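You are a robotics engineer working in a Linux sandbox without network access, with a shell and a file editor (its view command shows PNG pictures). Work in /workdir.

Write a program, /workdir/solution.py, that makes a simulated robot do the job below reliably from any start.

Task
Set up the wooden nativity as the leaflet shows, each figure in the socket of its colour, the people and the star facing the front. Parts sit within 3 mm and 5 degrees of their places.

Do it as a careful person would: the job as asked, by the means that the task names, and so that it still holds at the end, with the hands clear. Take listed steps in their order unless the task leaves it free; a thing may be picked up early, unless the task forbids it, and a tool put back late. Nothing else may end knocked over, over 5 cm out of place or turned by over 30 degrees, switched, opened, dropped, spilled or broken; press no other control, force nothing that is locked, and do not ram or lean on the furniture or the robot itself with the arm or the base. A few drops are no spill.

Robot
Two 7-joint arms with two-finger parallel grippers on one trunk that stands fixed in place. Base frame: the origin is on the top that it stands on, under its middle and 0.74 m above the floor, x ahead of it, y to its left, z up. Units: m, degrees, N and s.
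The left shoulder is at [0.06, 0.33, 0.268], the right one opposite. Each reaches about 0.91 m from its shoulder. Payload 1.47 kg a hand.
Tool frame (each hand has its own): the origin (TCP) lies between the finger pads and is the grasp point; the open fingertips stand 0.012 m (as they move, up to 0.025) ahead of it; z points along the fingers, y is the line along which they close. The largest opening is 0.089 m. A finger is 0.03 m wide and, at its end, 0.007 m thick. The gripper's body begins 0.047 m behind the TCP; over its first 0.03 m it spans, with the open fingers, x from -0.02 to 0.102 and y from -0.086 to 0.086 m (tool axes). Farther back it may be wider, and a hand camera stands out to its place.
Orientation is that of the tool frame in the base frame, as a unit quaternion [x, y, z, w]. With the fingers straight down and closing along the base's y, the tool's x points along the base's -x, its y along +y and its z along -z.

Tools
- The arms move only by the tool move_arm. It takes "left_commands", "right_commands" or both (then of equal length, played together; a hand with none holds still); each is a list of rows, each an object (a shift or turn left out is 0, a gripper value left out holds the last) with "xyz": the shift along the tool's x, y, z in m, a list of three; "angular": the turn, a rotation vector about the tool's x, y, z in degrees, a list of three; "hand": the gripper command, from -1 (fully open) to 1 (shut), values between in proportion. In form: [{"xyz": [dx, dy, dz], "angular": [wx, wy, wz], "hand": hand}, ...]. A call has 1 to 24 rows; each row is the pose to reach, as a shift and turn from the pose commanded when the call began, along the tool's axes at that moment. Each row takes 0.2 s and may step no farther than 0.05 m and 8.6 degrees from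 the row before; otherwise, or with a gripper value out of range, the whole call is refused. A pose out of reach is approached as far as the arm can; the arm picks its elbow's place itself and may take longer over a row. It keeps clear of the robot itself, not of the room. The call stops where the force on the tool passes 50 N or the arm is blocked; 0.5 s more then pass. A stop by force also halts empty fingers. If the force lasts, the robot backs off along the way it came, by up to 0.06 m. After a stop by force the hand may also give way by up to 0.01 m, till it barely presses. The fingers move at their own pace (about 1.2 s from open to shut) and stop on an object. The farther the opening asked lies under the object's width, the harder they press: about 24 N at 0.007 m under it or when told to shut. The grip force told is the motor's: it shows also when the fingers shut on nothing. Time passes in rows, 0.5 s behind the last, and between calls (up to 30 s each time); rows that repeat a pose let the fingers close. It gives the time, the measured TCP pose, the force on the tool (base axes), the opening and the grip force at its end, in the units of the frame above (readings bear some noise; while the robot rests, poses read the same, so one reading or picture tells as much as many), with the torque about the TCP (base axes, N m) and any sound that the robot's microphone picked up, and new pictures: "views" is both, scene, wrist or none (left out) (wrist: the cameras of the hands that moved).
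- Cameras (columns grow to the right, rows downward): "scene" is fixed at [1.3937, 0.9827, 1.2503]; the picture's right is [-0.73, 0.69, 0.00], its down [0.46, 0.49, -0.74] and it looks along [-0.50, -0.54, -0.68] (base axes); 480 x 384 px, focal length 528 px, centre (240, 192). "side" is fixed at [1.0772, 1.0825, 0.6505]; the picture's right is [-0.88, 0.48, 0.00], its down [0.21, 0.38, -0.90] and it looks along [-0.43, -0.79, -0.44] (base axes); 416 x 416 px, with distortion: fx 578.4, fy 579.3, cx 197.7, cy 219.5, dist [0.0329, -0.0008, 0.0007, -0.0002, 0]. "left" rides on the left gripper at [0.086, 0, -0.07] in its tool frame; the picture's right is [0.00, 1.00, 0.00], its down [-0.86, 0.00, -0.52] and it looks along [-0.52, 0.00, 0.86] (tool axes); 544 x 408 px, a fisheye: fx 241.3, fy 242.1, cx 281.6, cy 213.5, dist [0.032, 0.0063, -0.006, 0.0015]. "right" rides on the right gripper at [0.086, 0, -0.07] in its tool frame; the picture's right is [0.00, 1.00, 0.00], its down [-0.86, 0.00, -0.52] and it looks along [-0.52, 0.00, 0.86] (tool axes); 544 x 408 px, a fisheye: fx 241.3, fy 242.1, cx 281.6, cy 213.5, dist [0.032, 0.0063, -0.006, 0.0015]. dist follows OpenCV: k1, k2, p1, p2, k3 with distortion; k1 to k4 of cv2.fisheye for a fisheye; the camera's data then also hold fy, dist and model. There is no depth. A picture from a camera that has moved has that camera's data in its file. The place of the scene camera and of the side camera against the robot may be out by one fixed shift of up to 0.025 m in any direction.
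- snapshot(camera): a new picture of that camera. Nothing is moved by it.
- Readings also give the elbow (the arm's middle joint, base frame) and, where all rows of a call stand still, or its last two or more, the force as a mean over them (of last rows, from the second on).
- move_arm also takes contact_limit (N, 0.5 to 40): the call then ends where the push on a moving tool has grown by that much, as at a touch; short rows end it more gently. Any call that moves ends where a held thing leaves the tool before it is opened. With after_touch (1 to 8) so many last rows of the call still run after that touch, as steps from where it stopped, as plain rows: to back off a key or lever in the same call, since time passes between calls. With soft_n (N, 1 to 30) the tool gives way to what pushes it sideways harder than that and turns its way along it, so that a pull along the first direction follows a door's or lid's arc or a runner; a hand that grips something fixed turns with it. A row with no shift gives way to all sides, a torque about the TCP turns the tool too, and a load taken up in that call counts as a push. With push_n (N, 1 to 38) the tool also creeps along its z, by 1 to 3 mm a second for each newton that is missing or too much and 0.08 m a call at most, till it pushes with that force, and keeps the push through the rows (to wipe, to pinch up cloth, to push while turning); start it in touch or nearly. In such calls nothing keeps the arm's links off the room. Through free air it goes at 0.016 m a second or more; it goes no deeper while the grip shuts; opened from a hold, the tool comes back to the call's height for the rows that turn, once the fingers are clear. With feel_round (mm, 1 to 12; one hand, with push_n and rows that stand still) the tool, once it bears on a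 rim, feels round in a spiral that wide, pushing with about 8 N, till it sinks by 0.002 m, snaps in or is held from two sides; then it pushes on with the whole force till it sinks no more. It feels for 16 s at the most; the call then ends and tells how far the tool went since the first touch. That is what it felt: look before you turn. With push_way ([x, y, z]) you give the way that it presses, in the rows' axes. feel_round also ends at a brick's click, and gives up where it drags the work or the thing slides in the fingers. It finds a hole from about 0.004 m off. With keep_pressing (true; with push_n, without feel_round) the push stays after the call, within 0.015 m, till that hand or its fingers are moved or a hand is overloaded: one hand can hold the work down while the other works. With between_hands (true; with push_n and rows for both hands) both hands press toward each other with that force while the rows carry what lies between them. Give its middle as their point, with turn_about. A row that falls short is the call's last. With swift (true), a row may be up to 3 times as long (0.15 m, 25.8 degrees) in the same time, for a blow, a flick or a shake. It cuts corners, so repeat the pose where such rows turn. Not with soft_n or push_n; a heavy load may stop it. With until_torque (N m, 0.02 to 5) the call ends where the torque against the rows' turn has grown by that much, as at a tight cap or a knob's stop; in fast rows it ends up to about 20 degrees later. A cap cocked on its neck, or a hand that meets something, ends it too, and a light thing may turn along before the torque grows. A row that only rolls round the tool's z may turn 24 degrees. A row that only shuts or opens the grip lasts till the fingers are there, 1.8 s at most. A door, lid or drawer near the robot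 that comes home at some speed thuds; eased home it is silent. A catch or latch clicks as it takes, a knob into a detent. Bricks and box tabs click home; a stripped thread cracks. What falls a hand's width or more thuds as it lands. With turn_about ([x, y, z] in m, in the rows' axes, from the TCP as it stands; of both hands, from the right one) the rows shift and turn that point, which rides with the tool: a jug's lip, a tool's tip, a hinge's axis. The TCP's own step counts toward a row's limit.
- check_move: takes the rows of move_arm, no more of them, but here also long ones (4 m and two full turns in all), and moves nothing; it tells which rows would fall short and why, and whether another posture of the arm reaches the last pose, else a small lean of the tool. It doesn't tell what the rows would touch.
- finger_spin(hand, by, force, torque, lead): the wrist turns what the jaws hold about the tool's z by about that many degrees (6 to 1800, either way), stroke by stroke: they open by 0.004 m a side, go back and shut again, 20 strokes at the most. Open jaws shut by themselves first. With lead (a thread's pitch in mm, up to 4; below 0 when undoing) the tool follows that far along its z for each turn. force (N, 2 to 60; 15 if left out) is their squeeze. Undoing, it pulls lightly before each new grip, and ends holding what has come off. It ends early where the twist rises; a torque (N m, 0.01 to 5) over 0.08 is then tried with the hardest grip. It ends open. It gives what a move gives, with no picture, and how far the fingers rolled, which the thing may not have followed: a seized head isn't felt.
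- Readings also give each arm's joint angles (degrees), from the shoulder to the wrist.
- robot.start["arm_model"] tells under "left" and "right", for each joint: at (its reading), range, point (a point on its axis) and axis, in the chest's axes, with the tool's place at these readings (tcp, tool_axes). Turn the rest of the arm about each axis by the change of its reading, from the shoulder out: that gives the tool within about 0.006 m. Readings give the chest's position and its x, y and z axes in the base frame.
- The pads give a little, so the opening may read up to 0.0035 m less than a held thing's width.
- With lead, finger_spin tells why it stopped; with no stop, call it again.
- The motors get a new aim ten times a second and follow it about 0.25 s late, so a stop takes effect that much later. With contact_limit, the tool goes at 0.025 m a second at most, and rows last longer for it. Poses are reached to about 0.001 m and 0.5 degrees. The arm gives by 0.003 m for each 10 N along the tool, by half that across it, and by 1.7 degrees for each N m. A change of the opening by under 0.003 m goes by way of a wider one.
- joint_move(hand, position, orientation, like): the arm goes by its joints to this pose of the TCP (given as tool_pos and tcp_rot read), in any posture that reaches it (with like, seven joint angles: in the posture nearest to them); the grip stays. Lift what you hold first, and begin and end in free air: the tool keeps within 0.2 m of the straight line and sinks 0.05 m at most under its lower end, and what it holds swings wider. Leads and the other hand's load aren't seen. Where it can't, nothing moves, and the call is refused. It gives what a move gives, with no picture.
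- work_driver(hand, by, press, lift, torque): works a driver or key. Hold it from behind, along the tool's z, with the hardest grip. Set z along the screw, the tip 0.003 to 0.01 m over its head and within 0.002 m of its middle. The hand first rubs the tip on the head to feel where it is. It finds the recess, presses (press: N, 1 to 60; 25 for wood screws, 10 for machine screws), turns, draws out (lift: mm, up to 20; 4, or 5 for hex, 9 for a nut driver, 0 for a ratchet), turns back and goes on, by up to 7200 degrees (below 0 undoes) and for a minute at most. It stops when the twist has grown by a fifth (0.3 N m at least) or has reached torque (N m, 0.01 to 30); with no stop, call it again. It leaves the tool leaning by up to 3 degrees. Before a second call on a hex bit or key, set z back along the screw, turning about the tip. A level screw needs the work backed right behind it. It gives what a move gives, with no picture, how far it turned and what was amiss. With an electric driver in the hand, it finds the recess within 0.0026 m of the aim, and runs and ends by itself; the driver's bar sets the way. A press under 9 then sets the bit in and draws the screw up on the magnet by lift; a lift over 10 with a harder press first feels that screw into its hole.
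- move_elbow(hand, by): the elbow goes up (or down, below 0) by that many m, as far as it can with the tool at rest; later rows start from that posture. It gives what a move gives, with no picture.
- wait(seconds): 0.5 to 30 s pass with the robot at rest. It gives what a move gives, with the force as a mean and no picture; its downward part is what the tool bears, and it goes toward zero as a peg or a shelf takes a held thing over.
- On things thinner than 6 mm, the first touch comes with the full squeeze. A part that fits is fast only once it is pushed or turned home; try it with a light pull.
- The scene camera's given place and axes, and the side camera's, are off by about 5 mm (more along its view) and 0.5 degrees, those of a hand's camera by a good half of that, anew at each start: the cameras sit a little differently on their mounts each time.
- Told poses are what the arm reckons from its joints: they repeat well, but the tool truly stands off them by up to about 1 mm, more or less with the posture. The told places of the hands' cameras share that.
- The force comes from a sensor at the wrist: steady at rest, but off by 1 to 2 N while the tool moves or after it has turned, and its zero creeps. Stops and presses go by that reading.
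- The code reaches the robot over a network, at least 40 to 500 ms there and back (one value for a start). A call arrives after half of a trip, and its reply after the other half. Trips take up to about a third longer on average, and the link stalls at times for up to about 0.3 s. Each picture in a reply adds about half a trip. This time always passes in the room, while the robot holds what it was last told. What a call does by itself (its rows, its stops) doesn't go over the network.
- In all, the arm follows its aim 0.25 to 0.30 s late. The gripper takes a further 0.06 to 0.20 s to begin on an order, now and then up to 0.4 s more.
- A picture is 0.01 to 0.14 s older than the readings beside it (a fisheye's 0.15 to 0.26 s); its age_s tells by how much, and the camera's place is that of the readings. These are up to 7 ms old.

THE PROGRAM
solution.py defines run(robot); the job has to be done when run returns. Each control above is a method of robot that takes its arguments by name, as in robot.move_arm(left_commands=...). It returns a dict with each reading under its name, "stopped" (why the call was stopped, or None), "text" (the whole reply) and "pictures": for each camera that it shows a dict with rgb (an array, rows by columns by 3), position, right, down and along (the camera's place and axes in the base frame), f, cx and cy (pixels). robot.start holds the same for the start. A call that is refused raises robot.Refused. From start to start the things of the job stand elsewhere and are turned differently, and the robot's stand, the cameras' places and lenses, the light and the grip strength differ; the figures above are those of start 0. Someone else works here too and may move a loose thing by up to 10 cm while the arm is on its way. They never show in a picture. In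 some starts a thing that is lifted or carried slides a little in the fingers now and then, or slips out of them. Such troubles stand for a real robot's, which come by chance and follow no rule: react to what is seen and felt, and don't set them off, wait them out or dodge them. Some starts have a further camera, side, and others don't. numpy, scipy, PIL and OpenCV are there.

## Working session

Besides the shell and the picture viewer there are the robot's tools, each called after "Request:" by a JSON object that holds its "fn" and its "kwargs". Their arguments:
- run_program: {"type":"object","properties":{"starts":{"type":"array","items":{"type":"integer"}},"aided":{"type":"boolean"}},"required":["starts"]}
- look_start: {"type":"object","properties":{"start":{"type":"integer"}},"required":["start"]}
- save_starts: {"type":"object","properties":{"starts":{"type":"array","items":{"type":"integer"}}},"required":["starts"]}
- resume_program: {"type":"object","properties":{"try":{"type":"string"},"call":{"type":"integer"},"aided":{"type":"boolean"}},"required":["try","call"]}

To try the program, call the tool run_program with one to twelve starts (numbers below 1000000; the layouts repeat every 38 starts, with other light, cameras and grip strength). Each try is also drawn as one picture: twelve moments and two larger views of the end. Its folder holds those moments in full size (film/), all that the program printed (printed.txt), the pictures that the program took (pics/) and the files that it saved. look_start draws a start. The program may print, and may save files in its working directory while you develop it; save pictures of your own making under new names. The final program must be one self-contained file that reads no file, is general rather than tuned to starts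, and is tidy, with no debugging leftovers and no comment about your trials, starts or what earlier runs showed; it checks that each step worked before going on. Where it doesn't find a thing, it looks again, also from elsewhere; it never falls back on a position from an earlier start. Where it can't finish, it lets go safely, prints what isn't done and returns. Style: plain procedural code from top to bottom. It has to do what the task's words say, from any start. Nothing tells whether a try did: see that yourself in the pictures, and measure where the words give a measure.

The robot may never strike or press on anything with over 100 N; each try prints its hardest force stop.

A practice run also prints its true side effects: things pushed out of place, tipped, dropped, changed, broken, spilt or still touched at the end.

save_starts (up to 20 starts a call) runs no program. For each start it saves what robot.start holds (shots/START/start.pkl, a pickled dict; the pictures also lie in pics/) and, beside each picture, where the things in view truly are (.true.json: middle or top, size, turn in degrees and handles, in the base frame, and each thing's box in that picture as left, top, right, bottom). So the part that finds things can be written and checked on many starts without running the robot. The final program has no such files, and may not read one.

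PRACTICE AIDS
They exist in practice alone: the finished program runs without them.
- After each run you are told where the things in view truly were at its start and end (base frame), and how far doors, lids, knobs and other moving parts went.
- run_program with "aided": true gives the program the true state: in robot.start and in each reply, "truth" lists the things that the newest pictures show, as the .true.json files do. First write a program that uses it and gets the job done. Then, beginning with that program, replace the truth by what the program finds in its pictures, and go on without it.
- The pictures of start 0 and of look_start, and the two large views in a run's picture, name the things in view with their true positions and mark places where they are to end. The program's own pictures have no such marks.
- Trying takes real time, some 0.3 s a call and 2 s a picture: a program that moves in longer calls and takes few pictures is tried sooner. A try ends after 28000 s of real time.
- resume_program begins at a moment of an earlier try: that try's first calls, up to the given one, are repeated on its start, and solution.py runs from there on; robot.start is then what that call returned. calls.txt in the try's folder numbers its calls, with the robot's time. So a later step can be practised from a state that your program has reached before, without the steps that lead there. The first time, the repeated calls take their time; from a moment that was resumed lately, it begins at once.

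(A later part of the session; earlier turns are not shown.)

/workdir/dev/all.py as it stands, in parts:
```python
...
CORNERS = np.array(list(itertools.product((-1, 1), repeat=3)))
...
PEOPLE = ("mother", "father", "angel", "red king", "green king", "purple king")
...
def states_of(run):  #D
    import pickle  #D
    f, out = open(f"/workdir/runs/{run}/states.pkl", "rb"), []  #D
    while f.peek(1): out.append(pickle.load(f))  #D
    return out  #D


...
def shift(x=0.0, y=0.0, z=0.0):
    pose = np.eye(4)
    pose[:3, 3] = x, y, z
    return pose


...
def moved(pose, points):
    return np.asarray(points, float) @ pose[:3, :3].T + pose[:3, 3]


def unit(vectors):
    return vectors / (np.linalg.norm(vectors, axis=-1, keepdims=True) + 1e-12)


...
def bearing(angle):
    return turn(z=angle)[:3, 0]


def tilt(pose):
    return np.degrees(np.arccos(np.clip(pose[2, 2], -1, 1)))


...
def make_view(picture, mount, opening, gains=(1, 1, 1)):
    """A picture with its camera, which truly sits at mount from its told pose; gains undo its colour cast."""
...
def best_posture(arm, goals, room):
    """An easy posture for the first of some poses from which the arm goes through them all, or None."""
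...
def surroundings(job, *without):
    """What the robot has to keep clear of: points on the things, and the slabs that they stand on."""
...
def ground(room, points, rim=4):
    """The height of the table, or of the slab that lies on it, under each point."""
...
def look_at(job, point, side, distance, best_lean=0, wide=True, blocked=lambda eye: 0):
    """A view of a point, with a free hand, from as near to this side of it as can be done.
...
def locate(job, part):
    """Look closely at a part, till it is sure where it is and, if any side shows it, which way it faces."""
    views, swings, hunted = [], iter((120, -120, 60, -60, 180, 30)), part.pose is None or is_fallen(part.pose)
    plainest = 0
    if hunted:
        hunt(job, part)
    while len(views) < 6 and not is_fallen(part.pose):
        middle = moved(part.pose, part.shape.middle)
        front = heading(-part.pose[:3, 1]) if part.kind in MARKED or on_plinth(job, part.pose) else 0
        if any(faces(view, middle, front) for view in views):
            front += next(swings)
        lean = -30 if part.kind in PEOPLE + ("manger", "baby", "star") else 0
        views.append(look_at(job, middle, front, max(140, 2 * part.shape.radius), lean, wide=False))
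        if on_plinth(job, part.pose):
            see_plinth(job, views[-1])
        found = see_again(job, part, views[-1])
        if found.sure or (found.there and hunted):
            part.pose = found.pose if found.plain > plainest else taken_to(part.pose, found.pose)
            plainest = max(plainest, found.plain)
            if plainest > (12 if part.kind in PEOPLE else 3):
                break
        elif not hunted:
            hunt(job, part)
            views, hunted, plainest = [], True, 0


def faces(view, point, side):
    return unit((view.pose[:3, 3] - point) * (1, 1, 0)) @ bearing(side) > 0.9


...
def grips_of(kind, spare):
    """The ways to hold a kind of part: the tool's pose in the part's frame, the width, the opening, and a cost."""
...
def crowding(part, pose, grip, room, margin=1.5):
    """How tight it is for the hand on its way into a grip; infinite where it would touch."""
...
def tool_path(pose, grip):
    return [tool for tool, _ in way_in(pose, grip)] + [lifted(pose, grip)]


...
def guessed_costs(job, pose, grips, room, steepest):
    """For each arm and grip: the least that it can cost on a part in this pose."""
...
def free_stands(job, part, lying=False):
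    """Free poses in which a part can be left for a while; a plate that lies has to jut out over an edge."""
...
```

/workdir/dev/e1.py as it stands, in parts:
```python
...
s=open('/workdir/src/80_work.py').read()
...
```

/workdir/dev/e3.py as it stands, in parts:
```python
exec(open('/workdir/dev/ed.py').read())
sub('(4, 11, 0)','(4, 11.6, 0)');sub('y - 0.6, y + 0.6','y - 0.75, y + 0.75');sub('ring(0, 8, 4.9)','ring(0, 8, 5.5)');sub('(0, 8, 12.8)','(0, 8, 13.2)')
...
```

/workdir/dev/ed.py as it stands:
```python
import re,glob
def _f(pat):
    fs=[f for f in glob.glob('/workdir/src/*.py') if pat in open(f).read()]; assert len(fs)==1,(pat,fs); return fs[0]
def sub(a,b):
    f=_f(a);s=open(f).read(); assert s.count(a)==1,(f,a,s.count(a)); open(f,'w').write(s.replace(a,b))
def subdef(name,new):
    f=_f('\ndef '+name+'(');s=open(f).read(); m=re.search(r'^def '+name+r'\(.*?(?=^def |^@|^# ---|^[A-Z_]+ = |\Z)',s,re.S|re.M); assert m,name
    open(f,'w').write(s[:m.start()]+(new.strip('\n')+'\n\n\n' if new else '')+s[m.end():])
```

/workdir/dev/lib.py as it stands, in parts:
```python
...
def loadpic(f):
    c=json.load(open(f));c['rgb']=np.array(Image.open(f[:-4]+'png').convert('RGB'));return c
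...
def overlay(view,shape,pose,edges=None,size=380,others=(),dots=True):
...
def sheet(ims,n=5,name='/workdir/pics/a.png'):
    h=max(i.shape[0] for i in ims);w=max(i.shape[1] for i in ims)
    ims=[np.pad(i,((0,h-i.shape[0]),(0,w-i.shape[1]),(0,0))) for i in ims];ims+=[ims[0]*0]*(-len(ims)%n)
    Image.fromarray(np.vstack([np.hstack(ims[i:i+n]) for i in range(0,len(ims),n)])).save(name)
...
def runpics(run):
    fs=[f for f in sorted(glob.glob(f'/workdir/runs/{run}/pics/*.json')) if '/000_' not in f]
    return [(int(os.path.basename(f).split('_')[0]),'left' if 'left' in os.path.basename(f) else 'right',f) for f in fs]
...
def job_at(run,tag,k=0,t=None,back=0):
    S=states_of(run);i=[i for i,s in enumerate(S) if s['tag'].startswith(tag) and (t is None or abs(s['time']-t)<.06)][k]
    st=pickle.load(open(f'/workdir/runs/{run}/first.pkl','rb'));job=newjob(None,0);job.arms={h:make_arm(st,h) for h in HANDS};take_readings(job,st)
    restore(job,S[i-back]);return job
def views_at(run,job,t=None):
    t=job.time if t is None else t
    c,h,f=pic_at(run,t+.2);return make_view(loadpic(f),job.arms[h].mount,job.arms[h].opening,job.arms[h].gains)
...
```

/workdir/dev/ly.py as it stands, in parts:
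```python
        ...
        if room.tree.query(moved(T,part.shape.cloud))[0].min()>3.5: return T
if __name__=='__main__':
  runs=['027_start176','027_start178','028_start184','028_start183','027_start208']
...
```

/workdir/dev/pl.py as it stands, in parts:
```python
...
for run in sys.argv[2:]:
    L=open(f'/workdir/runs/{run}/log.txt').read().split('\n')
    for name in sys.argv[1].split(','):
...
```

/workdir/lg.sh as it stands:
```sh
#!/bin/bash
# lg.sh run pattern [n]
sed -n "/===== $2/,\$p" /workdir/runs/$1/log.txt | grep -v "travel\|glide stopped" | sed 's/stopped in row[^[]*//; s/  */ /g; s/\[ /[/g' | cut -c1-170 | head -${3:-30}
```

Request:
{"fn": "run_program", "kwargs": {"starts": [304,311,318,325]}}

```text
start 304: the program ran to its end; ended at 3279 s after 2016 calls; force stops 0; side effects: none; picture: runs/031_start304/film.png
truly, at the start (base frame, m): nativity plinth middle [0.513, 0.065, 0.01], turned 90.0 degrees; painted back wall middle [0.428, -0.267, 0.057], turned 90.0 degrees; little fence middle [0.478, -0.317, 0.036], turned 90.0 degrees; stable post middle [0.453, -0.377, 0.066], turned 90.0 degrees; little fence middle [0.478, -0.217, 0.036], turned 90.0 degrees; stable post middle [0.452, -0.157, 0.066], turned 90.0 degrees; straw roof middle [0.615, -0.266, 0.031], turned 90.0 degrees; flowered gable middle [0.351, -0.26, 0.027], turned -81.0 degrees; gilt star middle [0.509, -0.151, 0.03], turned -59.0 degrees; mother figure middle [0.513, 0.37, 0.042], turned 90.0 degrees; father figure middle [0.462, 0.459, 0.042], turned 113.0 degrees; angel figure middle [0.452, 0.295, 0.042], turned 90.0 degrees; red king figure middle [0.529, 0.444, 0.042], turned 87.0 degrees; green king figure middle [0.453, 0.37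, 0.042], turned 90.0 degrees; purple king figure middle [0.513, 0.295, 0.042], turned 90.0 degrees; llama figure middle [0.573, 0.447, 0.044], turned 90.0 degrees
truly, at the end (base frame, m): nativity plinth middle [0.513, 0.065, 0.01], turned 90.0 degrees; painted back wall middle [0.435, 0.065, 0.057], turned 90.0 degrees; little fence middle [0.435, -0.055, 0.036], turned 90.0 degrees; stable post middle [0.505, -0.007, 0.066], turned 44.0 degrees; little fence middle [0.436, 0.186, 0.036], turned 90.0 degrees; stable post middle [0.506, 0.138, 0.066], turned -77.0 degrees; straw roof middle [0.473, 0.066, 0.109], turned 90.0 degrees; flowered gable middle [0.505, 0.065, 0.139], turned 90.0 degrees; gilt star middle [0.549, 0.014, 0.026], turned -79.0 degrees; mother figure middle [0.473, 0.024, 0.042], turned 90.0 degrees; father figure middle [0.473, 0.106, 0.042], turned 95.0 degrees; angel figure middle [0.452, 0.296, 0.042], turned 90.0 degrees; red king figure middle [0.666, -0.26, 0.019], turned 144.0 degrees; green king figure middle [0.653, 0.167, 0.01], turned 145.0 degrees; purple king figure middle [0.569, 0.195, 0.042], turned 89.0 degrees; llama figure middle [0.574, -0.121, 0.023], turned -70.0 degrees
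manger: it has slipped out
manger: the fingers did not get hold of it
baby: it has slipped out
mother: it has slipped out
father: it has slipped out
ox: it has slipped out
donkey: it is no longer where it was
left fence: it has slipped out
right fence: it has slipped out
right post: it has slipped out
star: it has slipped out
star: it is not to be seen
star: it is not to be seen
star: it is not to be seen
llama: it has slipped out
llama: it is not to be seen
llama: the fingers met something
llama: it is not to be seen
angel: the fingers met something
angel: the fingers met something
angel: the fingers met something
angel: the fingers met something
red king: it has slipped out
red king: there is no grip for it
red king: there is no grip for it
red king: there is no grip for it
green king: it has slipped out
green king: there is no grip for it
green king: there is no grip for it
green king: the fingers met something
purple king: it has slipped out
Not done: star, llama, angel, red king, green king

start 311: the program ran to its end; ended at 2678 s after 1646 calls; force stops 0; side effects: none; picture: runs/031_start311/film.png
truly, at the start (base frame, m): nativity plinth middle [0.513, -0.035, 0.01], turned 90.0 degrees; painted back wall middle [0.441, -0.36, 0.057], turned 93.0 degrees; little fence middle [0.494, -0.407, 0.036], turned 93.0 degrees; stable post middle [0.471, -0.468, 0.066], turned 93.0 degrees; little fence middle [0.488, -0.307, 0.036], turned 93.0 degrees; stable post middle [0.459, -0.249, 0.066], turned 93.0 degrees; straw roof middle [0.628, -0.35, 0.031], turned 93.0 degrees; flowered gable middle [0.536, -0.427, 0.035], turned -85.0 degrees; gilt star middle [0.519, -0.262, 0.03], turned 177.0 degrees; mother figure middle [0.513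, 0.27, 0.042], turned 90.0 degrees; father figure middle [0.453, 0.345, 0.042], turned 90.0 degrees; angel figure middle [0.452, 0.195, 0.042], turned 90.0 degrees; red king figure middle [0.513, 0.345, 0.042], turned 90.0 degrees; green king figure middle [0.453, 0.27, 0.042], turned 90.0 degrees; purple king figure middle [0.513, 0.195, 0.042], turned 90.0 degrees; llama figure middle [0.573, 0.347, 0.044], turned 90.0 degrees
truly, at the end (base frame, m): nativity plinth middle [0.513, -0.034, 0.01], turned 90.0 degrees; painted back wall middle [0.435, -0.034, 0.057], turned 90.0 degrees; little fence middle [0.434, 0.087, 0.036], turned 90.0 degrees; stable post middle [0.505, 0.038, 0.066], turned 95.0 degrees; little fence middle [0.435, -0.155, 0.036], turned 90.0 degrees; stable post middle [0.505, -0.107, 0.066], turned 94.0 degrees; straw roof middle [0.628, -0.35, 0.031], turned 93.0 degrees; flowered gable middle [0.536, -0.427, 0.035], turned -85.0 degrees; gilt star middle [0.519, -0.262, 0.03], turned 177.0 degrees; mother figure middle [0.473, -0.075, 0.042], turned 90.0 degrees; father figure middle [0.473, 0.006, 0.042], turned 89.0 degrees; angel figure middle [0.563, -0.016, 0.032], turned 63.0 degrees; red king figure middle [0.533, 0.043, 0.031], turned 35.0 degrees; green king figure middle [0.569, 0.051, 0.042], turned 85.0 degrees; purple king figure middle [0.569, 0.096, 0.042], turned 90.0 degrees; llama figure middle [0.577, 0.398, 0.025], turned -106.0 degrees
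manger: it has slipped out
baby: it has slipped out
mother: it has slipped out
father: it has slipped out
ox: it has slipped out
ox: it is not to be seen
ox: it is not to be seen
ox: it is not to be seen
donkey: it has slipped out
wall: no way is free
left fence: it has slipped out
right fence: it has slipped out
left post: it is no longer where it was
right post: it has slipped out
llama: it has slipped out
llama: it is not to be seen
llama: it is not to be seen
llama: it is not to be seen
angel: it has slipped out
angel: there is no grip for it
angel: there is no grip for it
angel: there is no grip for it
red king: it has slipped out
red king: there is no grip for it
red king: there is no grip for it
red king: there is no grip for it
green king: it has slipped out
purple king: it has slipped out
Not done: ox, roof, gable, star, llama, angel, red king

start 318: the program ran to its end; ended at 3326 s after 2135 calls; force stops 0; side effects: none; picture: runs/031_start318/film.png
truly, at the start (base frame, m): nativity plinth middle [0.513, 0.015, 0.01], turned 90.0 degrees; painted back wall middle [0.431, -0.305, 0.057], turned 90.0 degrees; little fence middle [0.481, -0.355, 0.036], turned 90.0 degrees; stable post middle [0.455, -0.415, 0.066], turned 90.0 degrees; little fence middle [0.481, -0.255, 0.036], turned 90.0 degrees; stable post middle [0.455, -0.195, 0.066], turned 90.0 degrees; straw roof middle [0.618, -0.305, 0.031], turned 90.0 degrees; flowered gable middle [0.683, -0.051, 0.027], turned -119.0 degrees; gilt star middle [0.531, -0.205, 0.03], turned 90.0 degrees; mother figure middle [0.513, 0.32, 0.042], turned 90.0 degrees; father figure middle [0.453, 0.395, 0.042], turned 90.0 degrees; angel figure middle [0.452, 0.245, 0.042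], turned 90.0 degrees; red king figure middle [0.513, 0.395, 0.042], turned 90.0 degrees; green king figure middle [0.453, 0.32, 0.042], turned 90.0 degrees; purple king figure middle [0.513, 0.245, 0.042], turned 90.0 degrees; llama figure middle [0.573, 0.397, 0.044], turned 90.0 degrees
truly, at the end (base frame, m): nativity plinth middle [0.513, 0.014, 0.01], turned 90.0 degrees; painted back wall middle [0.436, 0.014, 0.057], turned 90.0 degrees; little fence middle [0.391, 0.195, 0.014], turned 4.0 degrees; stable post middle [0.505, 0.085, 0.066], turned -110.0 degrees; little fence middle [0.435, -0.107, 0.036], turned 91.0 degrees; stable post middle [0.505, -0.058, 0.066], turned 84.0 degrees; straw roof middle [0.618, -0.305, 0.031], turned 90.0 degrees; flowered gable middle [0.683, -0.051, 0.027], turned -119.0 degrees; gilt star middle [0.531, -0.205, 0.03], turned 90.0 degrees; mother figure middle [0.51, 0.401, 0.019], turned -142.0 degrees; father figure middle [0.474, 0.054, 0.042], turned 90.0 degrees; angel figure middle [0.569, -0.035, 0.042], turned 91.0 degrees; red king figure middle [0.57, 0.053, 0.042], turned 89.0 degrees; green king figure middle [0.57, 0.099, 0.042], turned 90.0 degrees; purple king figure middle [0.57, 0.143, 0.042], turned 91.0 degrees; llama figure middle [0.614, -0.112, 0.026], turned 60.0 degrees
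manger: the fingers did not get hold of it
baby: it has slipped out
baby: the fingers met something
baby: it has turned too far in the fingers
mother: it has slipped out
mother: it is not to be seen
mother: it is not to be seen
mother: it is not to be seen
father: it has slipped out
ox: it has slipped out
donkey: it has slipped out
left fence: it has slipped out
right fence: it has slipped out
right fence: it is not to be seen
right fence: there is no grip for it
right fence: there is no grip for it
right post: it has slipped out
llama: it has slipped out
llama: it is not to be seen
llama: it is not to be seen
llama: it is not to be seen
angel: it is no longer where it was
red king: it has slipped out
green king: it has slipped out
purple king: it has slipped out
Not done: mother, right fence, roof, gable, star, llama

start 325: the program ran to its end; ended at 2686 s after 1553 calls; force stops 0; side effects: none; picture: runs/031_start325/film.png
truly, at the start (base frame, m): nativity plinth middle [0.513, -0.035, 0.01], turned 90.0 degrees; painted back wall middle [0.423, -0.359, 0.057], turned 84.0 degrees; little fence middle [0.468, -0.414, 0.036], turned 84.0 degrees; stable post middle [0.437, -0.471, 0.066], turned 84.0 degrees; little fence middle [0.478, -0.314, 0.036], turned 84.0 degrees; stable post middle [0.458, -0.252, 0.066], turned 84.0 degrees; straw roof middle [0.609, -0.377, 0.031], turned 84.0 degrees; flowered gable middle [0.52, -0.399, 0.035], turned 84.0 degrees; gilt star middle [0.532, -0.269, 0.03], turned 84.0 degrees; mother figure middle [0.513, 0.27, 0.042], turned 90.0 degrees; father figure middle [0.441, 0.344, 0.042], turned 160.0 degrees; angel figure middle [0.452, 0.195, 0.042], turned 90.0 degrees; red king figure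 middle [0.497, 0.36, 0.042], turned -97.0 degrees; green king figure middle [0.453, 0.27, 0.042], turned 90.0 degrees; purple king figure middle [0.513, 0.195, 0.042], turned 90.0 degrees; llama figure middle [0.573, 0.347, 0.044], turned 90.0 degrees
truly, at the end (base frame, m): nativity plinth middle [0.514, -0.035, 0.01], turned 90.0 degrees; painted back wall middle [0.436, -0.035, 0.057], turned 90.0 degrees; little fence middle [0.435, 0.086, 0.036], turned 90.0 degrees; stable post middle [0.505, 0.037, 0.066], turned 105.0 degrees; little fence middle [0.436, -0.156, 0.036], turned 90.0 degrees; stable post middle [0.506, -0.107, 0.066], turned 90.0 degrees; straw roof middle [0.609, -0.377, 0.031], turned 84.0 degrees; flowered gable middle [0.52, -0.399, 0.035], turned 84.0 degrees; gilt star middle [0.532, -0.269, 0.03], turned 84.0 degrees; mother figure middle [0.474, -0.076, 0.042], turned 90.0 degrees; father figure middle [0.474, 0.006, 0.042], turned 90.0 degrees; angel figure middle [0.525, -0.051, 0.032], turned -73.0 degrees; red king figure middle [0.57, 0.006, 0.042], turned 90.0 degrees; green king figure middle [0.57, 0.05, 0.042], turned 91.0 degrees; purple king figure middle [0.569, 0.096, 0.042], turned 90.0 degrees; llama figure middle [0.57, -0.152, 0.044], turned 90.0 degrees
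manger: it has slipped out
baby: it has slipped out
mother: it has slipped out
father: it has slipped out
ox: it has slipped out
donkey: it has slipped out
donkey: the way to it is no longer free
donkey: the way to it is no longer free
donkey: the way to it is no longer free
left fence: it has slipped out
right post: it has slipped out
llama: it is no longer where it was
angel: it has slipped out
angel: there is no grip for it
angel: there is no grip for it
angel: there is no grip for it
red king: it has slipped out
green king: it has slipped out
purple king: it has slipped out
Not done: donkey, roof, gable, star, angel
```

```bash
cd /workdir; for a in "031_start304:father" "031_start311:green king" "031_start304:angel"; do ./lg.sh ${a%%:*} "${a##*:} 0" 90 | awk -v n="${a##*:}" '/=====/ && index($0,n)==0{exit} {print}' | grep -v "plinth \[\| free \| off \|lifted" | cut -c1-150; echo; done
```

```text
 802.9 ===== father 0
 811.2 see father [-0.35 -0.31 -0. ] [-0. 0. 1.62] sup 0.8 236 plain 37.1 rival 0.4
 811.2 plan left final 24.2 [0. -0. 42.91] [-0. 0. -1.] [-0.92 -0.38 0. ] 2 2.8912175 [0. 0.]
 816.8 see father [0. 0.06 -0. ] [0. -0. 161.78] sup 0.68 165 plain 0.02 rival 0.33
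 822.7 shut 22.8 -0.64 0.51 [-0.2 0. 0. ]
 827.2 DROP father 0.04 [464.2 457.85 65.08]
 836.1 held [0.04 -0.04 0. -0. -0. 0.01] 0.08 61 | slid [-0.13 0.08 -3.1 ] [0.16 -15.06 1.15] 0.12 1
 836.1 TROUBLE father it has slipped out
 836.1 ===== father 1
 843.6 see father [-0.11 -0.2 0.82] [-0.69 -0.51 -43.9 ] sup 0.1 144 plain 0.43 rival 0.22
 857.7 search father [382.21 -11.14 158.08] 145.83 76.76 sup 0.24 46.0 col 2.2 plain 0.83
 877.7 search father [476.2 437. 20.27] -105.5 91.97 sup 0.71 629.0 col 1.87 plain 0.7
 895.1 search father [476.37 437.27 20.37] -106.2 91.95 sup 0.75 553.55 col 2.01 plain 27.53
 895.1 plan left VIA0 24.2 [19.62 -8.13 31.03] [-0.8 0.33 -0.5 ] [-0.46 0.19 0.87] 30 14.383979 [0. 0.]
 906.9 see father [-0.59 -0.33 -0.78] [-155.4 58.9 4.16] sup 0.76 206 plain 0.81 rival 0.54
 913.2 shut 22.8 0.44 -1.05 [-0.1 -0.2 0. ]
 919.6 refused left [31.4 11.3 -27.6 126.4 -5.3 27.5 -15. ] [49. -2. -30. 161. -5. -40. 1.]
 926.0 held [0.59 0.38 -0.1 -0. 0.47 -0.08] 0.62 114 | slid [-0.05 0.33 -1.58] [-0.1 0.36 -1.51] 0.65 1
 939.1 held [0.63 -0.56 -0.07 0. 0.45 -0.75] 0.69 225 | slid [0.51 -0.61 -0.08] [0.01 0.87 0.18] 0.71 2
 944.2 held [-0.23 0.77 -0.04 -0.01 0.29 0.77] 0.57 106 | slid [-0.53 0.78 -0.6 ] [-0. 0.4 0.79] 0.63 1
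 946.8 insert 0 [-0.45 -0.32 0.51] [-0.13 -0.22 0.04] [-0.1 -0.1 0.8]
 949.9 ===== father 2
 957.4 see father [0.55 -0.02 -0. ] [-0. 0. 1.02] sup 0.76 238 plain 39.75 rival 0.38
 957.4 plan left final 24.2 [0. -0. 42.91] [-0. 0. -1.] [-0.92 -0.38 0. ] 2 2.2159138 [0. 0.]
 963.6 see father [0.28 0.21 -0. ] [-0.05 0.02 64.46] sup 0.59 167 plain 0.9 rival 0.46
 969.3 shut 22.8 -0.33 0.02 [0. -0.1 0.2]
 975.6 held [0.33 -0.23 -0.03 0. -0.22 -2.78] 0.74 181 | slid [0.49 -0.18 -0.21] [0.16 -0.42 -2.46] 0.75 1
 980.3 held [0.26 -0.28 -0.06 0. -0.28 -2.96] 0.7 179 | slid [0.33 -0.3 -0.15] [0. -0.76 -2.36] 0.73 1
 983.4 insert 0 [-0.13 -0.69 10.96] [-0.4 -0.05 -0.23] [-0.5 0. 0.7]
 986.9 wiggled [-0.26 -0.44 0.26] [-0.31 -0.11 -0.23] [-1.7 1. 2.8]
 991.0 ===== father 3
 995.2 see father [-0.62 -0.33 -0.04] [-0.01 0.68 -0.54] sup 0.81 203 plain 39.17 rival 0.43

2306.2 ===== green king 0
2341.9 see green king [0.16 -0.93 0. ] [0. 0. -2.38] sup 0.77 285 plain 57.68 rival 0.4
2341.9 plan left final 24.2 [3.06 -7.39 42.91] [-0. -0. -1.] [0.38 -0.92 0. ] 16 3.9575372 [0. 1.49]
2347.2 see green king [-0.13 0. 0. ] [0. -0. 0.82] sup 0.66 196 plain 15.4 rival 0.41
2352.8 shut 23.6 0.59 0.21 [0.3 -0.2 0. ]
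2357.2 DROP green king 0.12 [450.95 269.96 40.95]
2365.7 held [0.04 -0.09 0.01 0. 0.04 5.41] 0.08 127 | slid [-0.95 0.02 -10.52] [0.13 -0.8 1.97] 0.27 1
2365.7 TROUBLE green king it has slipped out
2365.7 ===== green king 1
2380.8 see green king [-0.99 -2.15 -0. ] [0.01 -0. 13.51] sup 0.28 229 plain 3.79 rival 0.28
2395.1 search green king [567.89 51.76 8. ] 82.04 0.0 sup 0.6 412.15 col 0.61 plain 2.76
2401.4 see green king [0.33 0.16 1.12] [0.24 0.8 0.31] sup 0.78 242 plain 50.53 rival 0.49
2401.4 plan left final 24.2 [5.66 -5.66 42.91] [-0. -0. -1.] [0.71 -0.71 0. ] 110 3.9572062 [0. 0.]
2406.9 see green king [0.02 0.17 -0.26] [0.21 -1.13 2.77] sup 0.57 170 plain 1.3 rival 0.34
2406.9 neighbour purple king 0.08 177.8
2406.9 search purple king [556.56 185.87 8. ] 48.34 0.0 sup 0.23 201.9 col 0.8 plain 0.21
2412.8 shut 24.0 0.58 -0.13 [1.3 -1.5 0.2]
2417.4 held [0.43 -1.01 0.02 0.01 -0.09 0.13] 0.54 193 | slid [0.85 -0.96 -0.58] [0.89 -0.75 -6.35] 0.65 1
2421.9 held [0.32 -1.25 0.01 0.02 -0.11 -2.13] 0.59 192 | slid [0.26 -1.13 0.1 ] [0.29 -1.1 3.89] 0.6 1
2425.0 insert 0 [0.26 0. 11.26] [0.09 -0.02 -0.07] [-0.1 0.5 0.6]
2428.4 wiggled [0.26 -0.18 2.06] [0.09 -0.02 -0.07] [-0.1 1.2 0.3]
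2432.6 wiggled [-0.04 -0.42 0.08] [-0.06 0.04 -0.18] [-1.2 0.2 3.1]
2436.6 ===== green king 2
2440.8 see green king [0.6 0.38 1.16] [0.21 0.36 3.78] sup 0.75 205 plain 14.06 rival 0.47
2440.8 plan left final 24.2 [3.06 -7.39 42.91] [-0. -0. -1.] [0.38 -0.92 0. ] 12 4.2243237 [0.31 1.49]
2446.8 see green king [0.14 -0.13 0.06] [0.44 -0.43 -3.1 ] sup 0.61 174 plain 11.13 rival 0.39
2446.8 neighbour purple king 0.09 167.45
2446.8 search purple king [552.26 188.56 0. ] 173.75 0.0 sup 0.24 159.85 col 0.77 plain 0.51
2452.8 shut 23.6 -0.72 0.85 [-0.6 -0.1 0.3]
2457.3 held [0.25 -0.88 0.01 0.01 -0.03 -1.94] 0.67 211 | slid [0.54 -0.88 -0.36] [0.19 0.15 -2.6 ] 0.7 1
2461.7 held [0.44 -1.01 0.01 0.01 -0.06 -1.65] 0.62 204 | slid [0.74 -1.05 -0.33] [0.18 0.06 -2.45] 0.64 1
2465.9 insert 0 [0.28 0.37 0.52] [-0.03 0.31 -0.02] [-0.4 0.3 2.1]
2469.1 ===== green king 3
2473.3 see green king [0.67 0.75 1.36] [-0.08 0.52 1.08] sup 0.73 212 plain 6.75 rival 0.46
2475.5 see green king [0.18 0.15 -0.19] [0.35 -0.56 -3.41] sup 0.74 206 plain 4.54 rival 0.45
2477.7 see green king [0.13 0.14 0.17] [0.36 -0.41 -2.78] sup 0.74 210 plain 4.39 rival 0.46
2479.9 see green king [0.1 0.01 0.09] [0.18 -0.41 -1.89] sup 0.75 206 plain 2.15 rival 0.46
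2482.1 see green king [0.03 -0.03 0.02] [0.13 -0.38 -2.51] sup 0.75 206 plain 2.09 rival 0.44
2484.2 see green king [-0.06 0.05 -0.05] [0.27 -0.44 -1.67] sup 0.76 206 plain 2.39 rival 0.46

2553.1 ===== angel 0
2553.1 plan left final 24.2 [0. -8. 42.91] [-0. 0. -1.] [-0. -1. 0.] 95 6.3187523 [0. 0.69]
2565.8 see angel [-0.56 0.47 0. ] [-0. -0. 0.08] sup 0.74 231 plain inf rival 0.44
2565.8 neighbour purple king 0.12 112.4
2565.8 search purple king [471.66 271.73 0. ] 86.21 0.0 sup 0.29 184.9 col 0.99 plain 5.37
2570.9 TROUBLE angel the fingers met something
2570.9 ===== angel 1
2577.0 see angel [0.35 0.25 -0. ] [-0. -0. -0.05] sup 0.76 110 plain inf rival 0.39
2577.0 plan left final 24.2 [0. -8. 42.91] [-0. 0. -1.] [-0. -1. 0.] 95 6.31864 [0. 0.69]
2583.5 see angel [-0.2 -0.19 0. ] [0. -0. 0.06] sup 0.75 232 plain inf rival 0.44
2583.5 neighbour purple king 0.14 114.1
2583.5 search purple king [471.77 272.03 0. ] 84.46 0.0 sup 0.32 184.5 col 1.01 plain 4.53
2588.7 TROUBLE angel the fingers met something
2588.7 ===== angel 2
2594.6 see angel [0.42 0.17 -0. ] [-0. -0. -0.16] sup 0.77 108 plain inf rival 0.35
2594.6 plan left final 24.2 [0. -8. 42.91] [-0. 0. -1.] [-0. -1. 0.] 132 7.660451 [0. 0.69]
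2601.2 see angel [-0.39 -0.35 0. ] [-0. -0. 0.01] sup 0.75 232 plain inf rival 0.45
2601.2 neighbour purple king 0.13 113.1
2601.2 search purple king [471.95 272.09 0. ] 79.21 0.0 sup 0.32 182.2 col 0.97 plain 3.6
2606.2 TROUBLE angel the fingers met something
2606.2 ===== angel 3
2612.3 see angel [0.36 0.11 -0. ] [-0. -0. 0.15] sup 0.76 108 plain inf rival 0.34
2612.3 plan left final 24.2 [0. -8. 42.91] [-0. 0. -1.] [-0. -1. 0.] 45 7.297717 [0. 0.69]
2619.0 see angel [-0.42 -0.07 0. ] [-0. -0. 0.05] sup 0.76 234 plain inf rival 0.45
2619.0 neighbour purple king 0.15 112.05
2619.0 search purple king [473.23 271.76 0. ] 115.08 0.0 sup 0.3 186.35 col 1.09 plain 0.3
2624.2 TROUBLE angel the fingers met something
```

```bash
cd /workdir; cat dev/z.py; timeout 200 python3 dev/z.py 031_start311 "green king" 2401.4 2440.8 2473.3 2475.5 2477.7
```

```text
exec(open('/workdir/dev/lib.py').read())
# z.py RUN part t1 t2 ... : zoomed pictures at these log times, plain and with the pose believed afterwards
run,name=sys.argv[1:3];S=states_of(run);top=[];bot=[]
st=pickle.load(open(f'/workdir/runs/{run}/first.pkl','rb'))
for t in map(float,sys.argv[3:]):
    i=[i for i,s in enumerate(S) if abs(s['time']-t)<.06][0]
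    job=newjob(None,0);job.arms={h:make_arm(st,h) for h in HANDS};take_readings(job,st);restore(job,S[i])
    v=views_at(run,job);p=job.things[name]
    big=Record(cloud=p.shape.middle+(p.shape.cloud-p.shape.middle)*1.7)
    try: e=expected_edges(v,p.shape,p.pose,in_the_way(job,p));e.trust=np.ones(len(e.points))
    except IndexError: continue
    a=overlay(v,big,p.pose,e,300,dots=False);cv2.putText(a,str(t),(3,15),0,.5,(255,255,0),1);top.append(a);bot.append(overlay(v,big,p.pose,e,300))
sheet(top+bot,len(top))
```

View /workdir/pics/a.png

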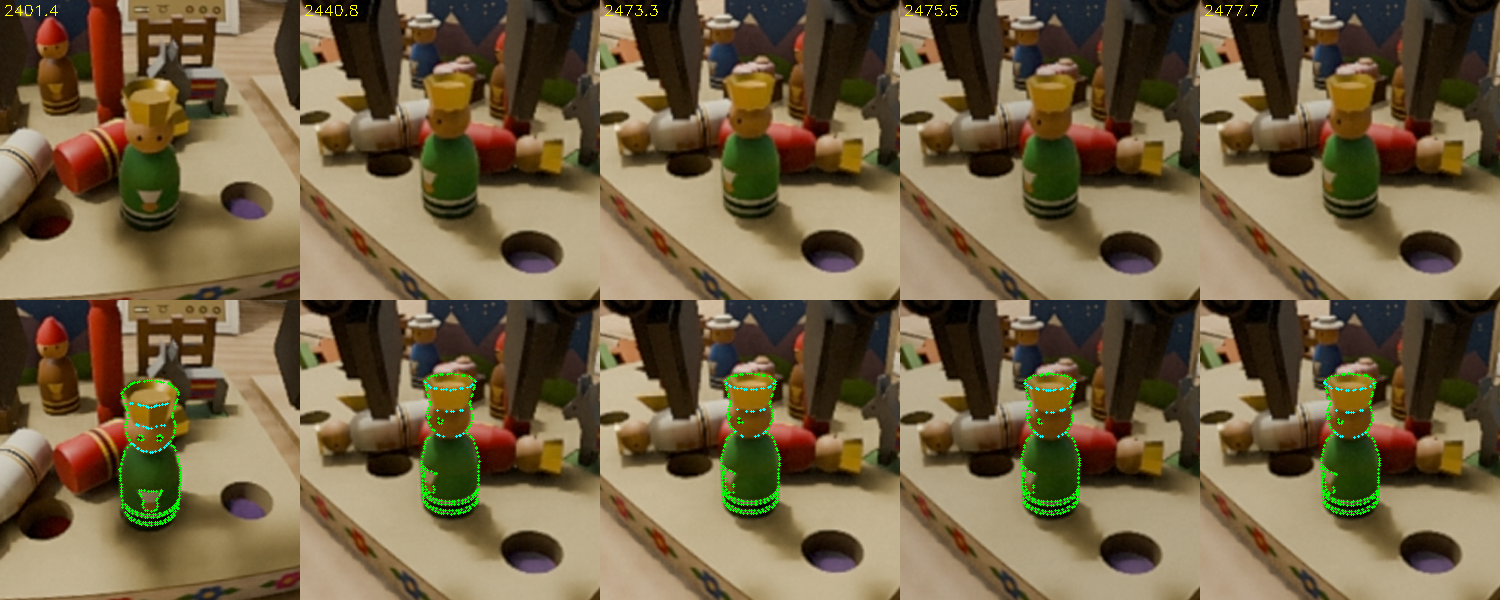

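```bash
cd /workdir && python3 - <<'E'
exec(open('/workdir/dev/ed.py').read())
sub('''        views.append(look_at(job, middle, front, max(140, 2 * part.shape.radius), lean, wide=False))
''','''        views.append(look_at(job, middle, front, max(140, 2 * part.shape.radius), lean, wide=False,
                             blocked=lambda eye: 30 * (1 - facing(eye, middle, front)) * (part.kind in PEOPLE)))
''')
sub('''        if any(faces(view, middle, front) for view in views):''','''        if any(facing(view.pose[:3, 3], middle, front) > 0.9 for view in views):''')
subdef('faces','''def facing(eye, point, side):
    """How squarely an eye is on this side of a point, from -1 to 1."""
    return unit((eye - point) * (1, 1, 0)) @ bearing(side)
''')
sub('''plainest > (12 if part.kind in PEOPLE else 3)''','''plainest > (20 if part.kind in PEOPLE else 3)''')
E
grep -n "facing" src/*.py | head -20
cat > pt.sh <<'E'
#!/bin/bash
# pt.sh RUN part [n]: that part's log
/workdir/lg.sh $1 "$2 0" 400 | awk -v n="$2" '/=====/ && index($0,n)==0{exit} {print}' | grep -v "plinth \[\| off \|lifted\|refused${4:+\\|$4}" | cut -c1-150 | head -${3:-40}
E
chmod +x pt.sh
for a in "031_start304:star" "031_start304:llama" "031_start311:ox" "031_start311:llama" "031_start318:mother" "031_start318:llama" "031_start318:right fence"; do ./pt.sh ${a%%:*} "${a##*:}" 60 | grep "DROP\|search\|TROUBLE" | head -9; echo; done
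```

```text
src/20_shapes.py:196:def animal(back, eye, paint, facing):
src/20_shapes.py:203:    return make_shape(solids if facing > 0 else [mirrored(s, (-1, 1, 1)) for s in solids])
src/30_vision.py:108:    facing = (unit(eye - shape.corners[:, 0]) * shape.normals).sum(1)[edges.faces]
src/30_vision.py:109:    outline = (facing[:, 0] * facing[:, 1] < 0) & ~edges.flat
src/30_vision.py:111:    chosen = np.flatnonzero(outline | ((facing.min(1) > 0.2) & (painted | edges.sharp)))
src/30_vision.py:118:    near_side = facing[chosen].argmax(1)
src/60_look.py:228:        if any(facing(view.pose[:3, 3], middle, front) > 0.9 for view in views):
src/60_look.py:232:                             blocked=lambda eye: 30 * (1 - facing(eye, middle, front)) * (part.kind in PEOPLE)))
src/60_look.py:246:def facing(eye, point, side):
1984.6 DROP star 0.46 [524.11 33.19 197.3 ]
1991.1 TROUBLE star it has slipped out
2017.1 search star [496.96 -103.56 180.81] -105.41 122.36 sup 0.33 119.05 col 1.1 plain inf
2035.6 search star [510.66 171.46 118.16] -104.53 83.68 sup 0.32 399.85 col 0.72 plain inf
2061.1 search star [498.76 -63.27 161.5 ] 61.19 147.81 sup 0.27 285.4 col 1.42 plain inf
2061.1 TROUBLE star it is not to be seen
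2091.8 search star [466.84 -79.19 162.27] 165.12 93.66 sup 0.31 139.5 col 0.91 plain inf
2112.4 search star [469.07 153.97 103.15] -163.76 54.69 sup 0.3 261.85 col 1.08 plain inf
2133.9 search star [473.14 -53.1 149.52] 152.2 151.25 sup 0.23 360.8 col 0.91 plain inf

2231.6 DROP llama 0.59 [616.65 -137.48 91.98]
2237.7 TROUBLE llama it has slipped out
2255.1 search llama [462.95 -22.54 18.47] -146.44 70.77 sup 0.41 27.6 col 0.13 plain inf
2276.2 search llama [261.91 181.38 -2.01] -9.83 86.86 sup 0.52 181.3 col 0.33 plain inf
2298.8 search llama [283.65 165.66 14.77] 4.39 92.31 sup 0.42 203.65 col 0.09 plain inf
2320.1 search llama [275.32 99.84 8. ] -90.17 0.0 sup 0.45 107.75 col 0.06 plain inf
2335.3 search llama [219.71 244.93 -33.97] -179.11 75.14 sup 0.47 187.6 col 0.28 plain inf
2354.3 search llama [253.86 186.03 -12.57] 130.2 66.55 sup 0.35 284.85 col 0.04 plain inf
2377.0 search llama [217.16 239.92 40.62] -152.28 100.74 sup 0.37 170.05 col 0.31 plain inf

 939.3 DROP ox 0.73 [494.21 -159.62 73.34]
 945.1 TROUBLE ox it has slipped out
 964.1 search ox [484.43 -202.89 8.81] 16.65 54.22 sup 0.29 362.8 col 0.91 plain inf
 985.5 search ox [454.84 -238.56 13.24] -53.28 84.74 sup 0.23 325.6 col 1.15 plain inf
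1007.2 search ox [488.38 -208.65 8.63] 5.12 50.12 sup 0.25 637.9 col 1.15 plain inf
1007.2 TROUBLE ox it is not to be seen
1029.9 search ox [468.55 -231.59 8.34] -108.14 36.05 sup 0.24 422.15 col 0.58 plain inf
1049.3 search ox [468.01 -210.03 -2.22] 44.21 35.56 sup 0.27 296.55 col 0.99 plain inf
1070.5 search ox [469.71 -217.17 1.86] 51.86 30.55 sup 0.24 578.75 col 1.02 plain inf

1688.2 DROP llama 0.32 [573.27 346.8 65.92]
1695.4 TROUBLE llama it has slipped out
1718.0 search llama [746.05 -25.63 72.36] 44.26 177.46 sup 0.35 105.7 col 0.45 plain inf
1741.1 search llama [770.91 -20.86 -17.56] 56.53 64.98 sup 0.36 139.2 col 0.34 plain inf
1762.1 search llama [269.29 -162.83 13.89] -30.13 101.93 sup 0.45 57.05 col 0.47 plain inf
1762.1 TROUBLE llama it is not to be seen
1784.6 search llama [705.27 33.15 67.34] 36.33 148.76 sup 0.33 82.8 col 0.43 plain inf
1805.0 search llama [283.39 181. 72.43] -2.33 179.03 sup 0.47 69.65 col 0.12 plain inf
1818.0 search llama [212.66 64.34 57.63] -40.93 73.44 sup 0.0 0.0 col -0.34 plain inf

 748.1 DROP mother 0.67 [507.91 325.35 86.29]
 757.8 TROUBLE mother it has slipped out
 780.8 search mother [334.62 35.58 147.23] -32.84 160.47 sup 0.28 14.1 col 0.37 plain 0.84
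 805.8 search mother [531.2 372.05 20.35] -156.26 92.17 sup 0.66 385.15 col 1.33 plain 0.03
 826.2 search mother [531.21 372.02 20.42] -155.55 92.14 sup 0.65 377.3 col 1.34 plain 0.03
 826.2 TROUBLE mother it is not to be seen
 850.1 search mother [511.31 -81.35 196.39] -145.9 155.14 sup 0.28 49.6 col 0.41 plain 0.0
 872.6 search mother [531.09 372.11 20.27] -140.12 91.96 sup 0.67 380.9 col 1.2 plain 0.0
 895.6 search mother [531.11 372.09 20.32] -140.35 91.92 sup 0.67 381.9 col 1.2 plain 0.0

2326.8 search angel [571.3 236.04 0. ] 37.61 0.0 sup 0.0 0.0 col 0.0 plain inf
2326.8 search red king [425.81 513.98 -0. ] -153.03 0.0 sup 0.32 111.95 col -0.13 plain 0.13
2326.8 search green king [456.39 342.07 -0. ] 136.52 0.0 sup 0.25 158.85 col 0.22 plain 1.1
2338.8 DROP llama 0.46 [561.21 -103.03 73.26]
2345.2 TROUBLE llama it has slipped out
2365.3 search llama [657.4 -259.35 14.32] 137.03 112.57 sup 0.31 55.7 col 0.25 plain inf
2388.3 search llama [456.32 350.14 11.66] 96.55 34.43 sup 0.31 501.05 col 0.74 plain inf
2409.2 search llama [458.81 350.85 26.93] -86.13 154.78 sup 0.34 367.7 col 1.25 plain inf
2409.2 TROUBLE llama it is not to be seen

1956.3 DROP right fence 0.84 [434.34 130.77 204.15]
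1964.3 TROUBLE right fence it has slipped out
1989.3 search right fence [408.8 225.95 140.51] -35.22 75.36 sup 0.16 117.3 col -0.39 plain inf
2008.4 search right fence [434.56 176.37 19.13] 158.06 47.86 sup 0.34 853.2 col 1.3 plain inf
2031.4 search right fence [384.31 226.89 3.81] 21.98 71.22 sup 0.34 853.5 col 1.62 plain inf
2031.4 TROUBLE right fence it is not to be seen
2066.4 search right fence [402.78 258.18 128.86] -102.3 34.46 sup 0.33 96.2 col -0.3 plain inf
2084.2 search right fence [393.58 165.97 13.99] -176.02 90.03 sup 0.62 906.05 col 1.66 plain inf
2103.0 search right fence [393.58 165.51 14.03] -176.1 90.13 sup 0.64 578.45 col 2.04 plain inf
```

```bash
cd /workdir && ls dev | grep -v pkl | tr '\n' ' '; cat > dev/hu.py <<'E'
exec(open('/workdir/dev/lib.py').read())
def hunt_views(run,name,t):
    """job just before the search logged at t, and the views of that hunt round"""
    S=states_of(run);i=[i for i,s in enumerate(S) if abs(s['time']-t)<.06 and s['tag'].startswith('search '+name)][0]
    job=job_at(run,'search '+name,t=t)
    ts=[float(l.split()[1]) for l in open(f'/workdir/runs/{run}/calls.txt') if l.split()[0].isdigit() and 'snapshot' in l]
    ps=sorted(runpics(run));ts=ts[-len(ps):];k=max(j for j,x in enumerate(ts) if x<t+1.5)
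    def get(n): return [make_view(loadpic(f),job.arms[h].mount,88.8,job.arms[h].gains) for c,h,f in ps[k-n+1:k+1]]
    return job,job.things[name],get
def crop(v,p,r=70,size=300):
    return overlay(v,Record(cloud=CORNERS*r*.6),shift(*p),Record(points=np.zeros((0,3)),trust=[],weights=[]),size,dots=False)
E
cat > dev/t.py <<'E'
exec(open('/workdir/dev/hu.py').read())
ims=[]
for run,name,t,p,n in (('031_start304','star',2017.1,(549,14,26),3),('031_start304','llama',2255.1,(574,-121,23),3),('031_start311','ox',964.1,(480,-210,15),3),('031_start311','llama',1741.1,(577,398,25),5),('031_start318','mother',805.8,(520,380,20),5),('031_start318','llama',2365.3,(614,-112,26),3)):
    job,part,get=hunt_views(run,name,t)
    ims+=[crop(v,p) for v in get(n)[:3]]
sheet(ims,6)
E
timeout 300 python3 dev/t.py
```

```text
a.py all.py arm.py b.py ba.py ba2.py base0.py c.py d.py e.py e1.py e2.py e3.py ed.py exp.sh f.py g.py h.py hf.py lib.py log.txt ly.py ly2.py ly3.py o1.txt o2.txt pl.py plinth_ba.py rv.py src_028 st.py survey_main.py sv.py t.py t1.py t2.py t3.py t4.py t5.py t6.py t7.py t8.py t9.py tb.py th.py tp.py tq.py tune.py view.py yw.py yw2.py z.py 
```

View /workdir/pics/a.png

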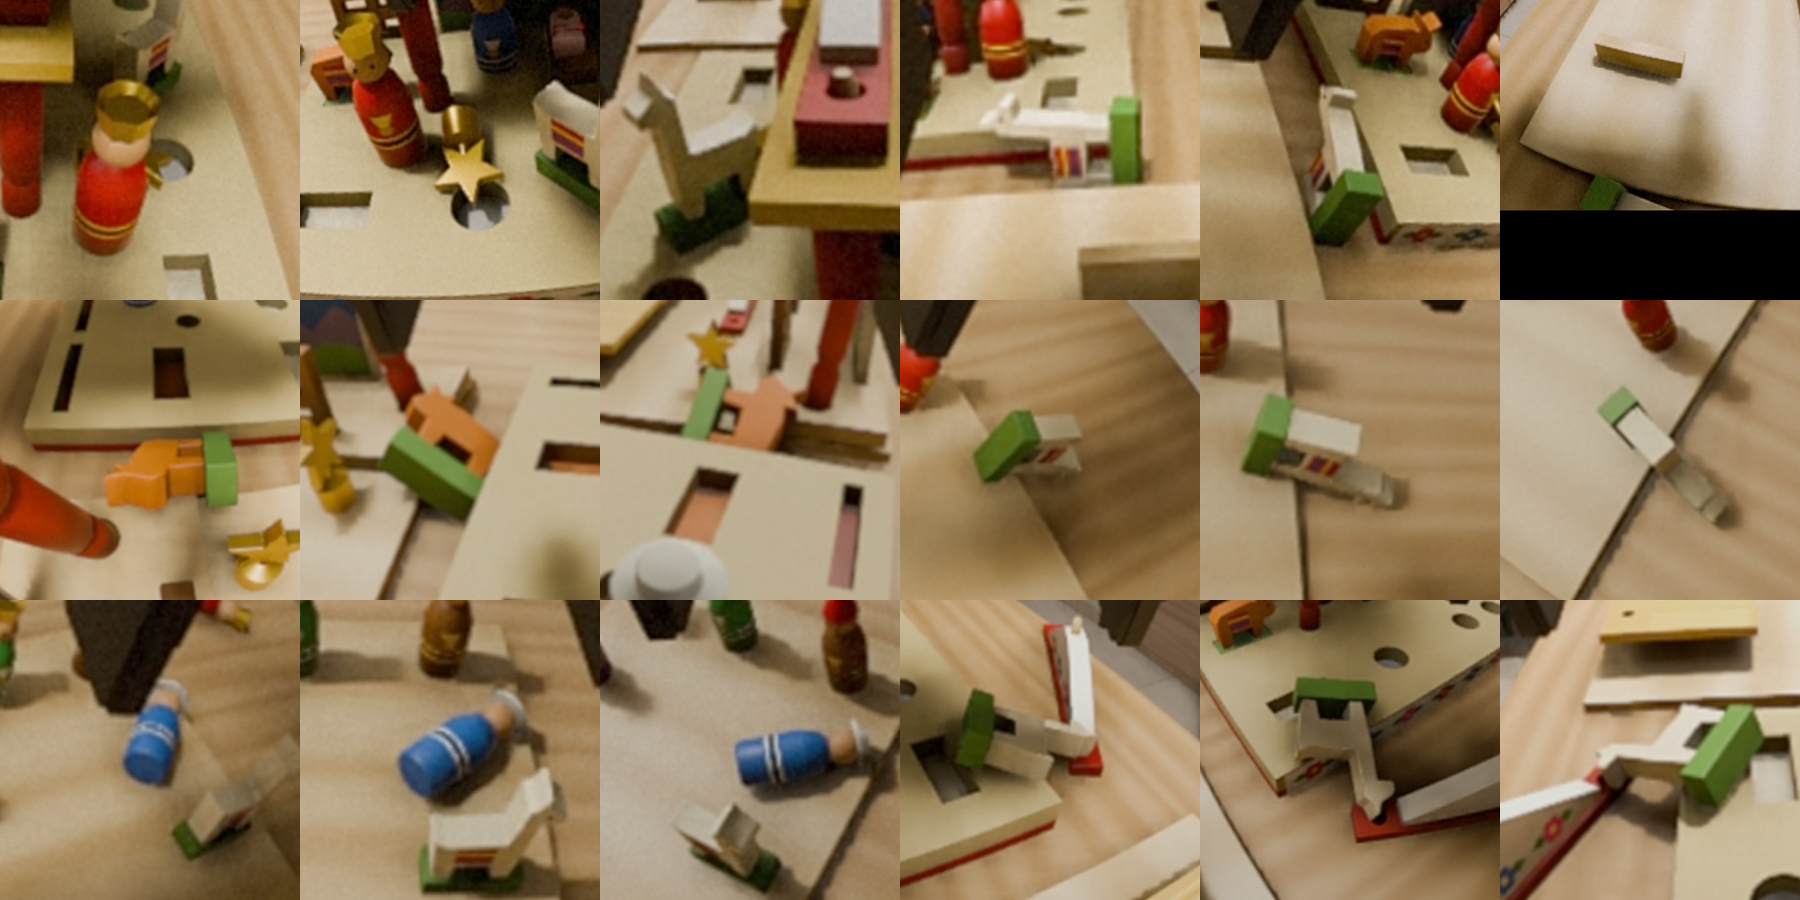

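```bash
cd /workdir && cat > dev/ng.py <<'E'
exec(open('/workdir/dev/hu.py').read())
ims=[];ims2=[]
def plot(job,part,a):
    c=moved(part.pose,part.shape.middle);room=surroundings(job,part);g=np.mgrid[-150:150,-150:150,:1].T[0]*(1,1,1)+c
    im=np.dstack([60+5*ground(room,g,rim=0)]*3).astype('u1')
    for P_,col in((room.cloud,None),(moved(part.pose,part.shape.cloud),(255,0,0))):
        for p in P_[np.argsort(P_[:,2])]: cv2.circle(im,(int(p[0]-c[0]+150),int(p[1]-c[1]+150)),1,col or (0,int(min(255,60+2*p[2])),255),-1)
    cv2.putText(im,f'{a} {c.round()} {tilt(part.pose):.0f}',(2,12),0,.38,(255,255,255));return im
def nogrip(run,name,k=0,what='there is no'):
    L=[l for l in open(f'/workdir/runs/{run}/log.txt') if f'TROUBLE {name} {what}' in l];job=job_at(run,'TROUBLE',t=float(L[k].split()[0]));return job,job.things[name]
if __name__=='__main__':
  for a in sys.argv[1:]:
    run,name,*w=a.split(':');job,part=nogrip(run,name,0,*w)
    ims.append(plot(job,part,name));ims2.append(crop(views_at(run,job),moved(part.pose,part.shape.middle),100))
    room=surroundings(job,part);G=grips_of(part.kind,True);c=guessed_costs(job,part.pose,G,room,.1);ch=list(itertools.product(job.arms.values(),G))
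    f=np.flatnonzero(np.isfinite(c));f2=[k for k in f if crowding(part,part.pose,ch[k][1],room)<np.inf]
    f3=[k for k in f2[:60] if best_posture(ch[k][0],tool_path(part.pose,ch[k][1]),room) is not None]
    print(a,len(G),len(f),len(f2),len(f3),len(free_stands(job,part)),len(free_stands(job,part,True)),sorted(set((ch[k][0].hand[0],ch[k][1].width,round(180-tilt(part.pose@ch[k][1].pose)),round(180-tilt(ch[k][1].pose))) for k in f3))[:8])
  sheet(ims+ims2,len(ims))
E
timeout 550 python3 dev/ng.py "031_start304:red king" "031_start304:green king" 031_start311:angel "031_start311:red king" "031_start318:right fence" 031_start325:angel "031_start325:donkey:the way"
```

```text
031_start304:red king 15360 1220 0 0 148 272 []
031_start304:green king 15360 478 81 57 156 280 [('l', 24.2, 3, 90), ('l', 24.2, 12, 105), ('l', 24.2, 14, 90), ('l', 24.2, 18, 75), ('l', 24.2, 18, 105), ('l', 24.2, 27, 120), ('l', 24.2, 30, 120), ('l', 24.2, 33, 60)]
031_start311:angel 15360 714 118 59 135 232 [('l', 24.2, 6, 90), ('l', 24.2, 11, 90), ('l', 24.2, 12, 105), ('l', 24.2, 19, 75), ('l', 24.2, 20, 90), ('l', 24.2, 21, 75), ('l', 24.2, 22, 105), ('l', 24.2, 27, 75)]
031_start311:red king 15360 856 2 2 147 232 [('r', 24.2, 44, 135)]
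031_start318:right fence 1536 646 0 0 114 152 []
031_start325:angel 15360 354 74 58 120 208 [('l', 24.2, 2, 105), ('l', 24.2, 13, 120), ('l', 24.2, 14, 105), ('l', 24.2, 17, 90), ('l', 24.2, 28, 135), ('l', 24.2, 31, 135), ('l', 24.2, 43, 150), ('r', 24.2, 2, 105)]
031_start325:donkey:the way 1920 242 154 60 128 240 [('l', 42, 9, 90), ('l', 42, 24, 75), ('l', 42, 39, 60), ('l', 45.7, 6, 105), ('l', 45.7, 9, 90), ('l', 45.7, 21, 120), ('l', 45.7, 24, 75), ('l', 45.7, 39, 60)]
```

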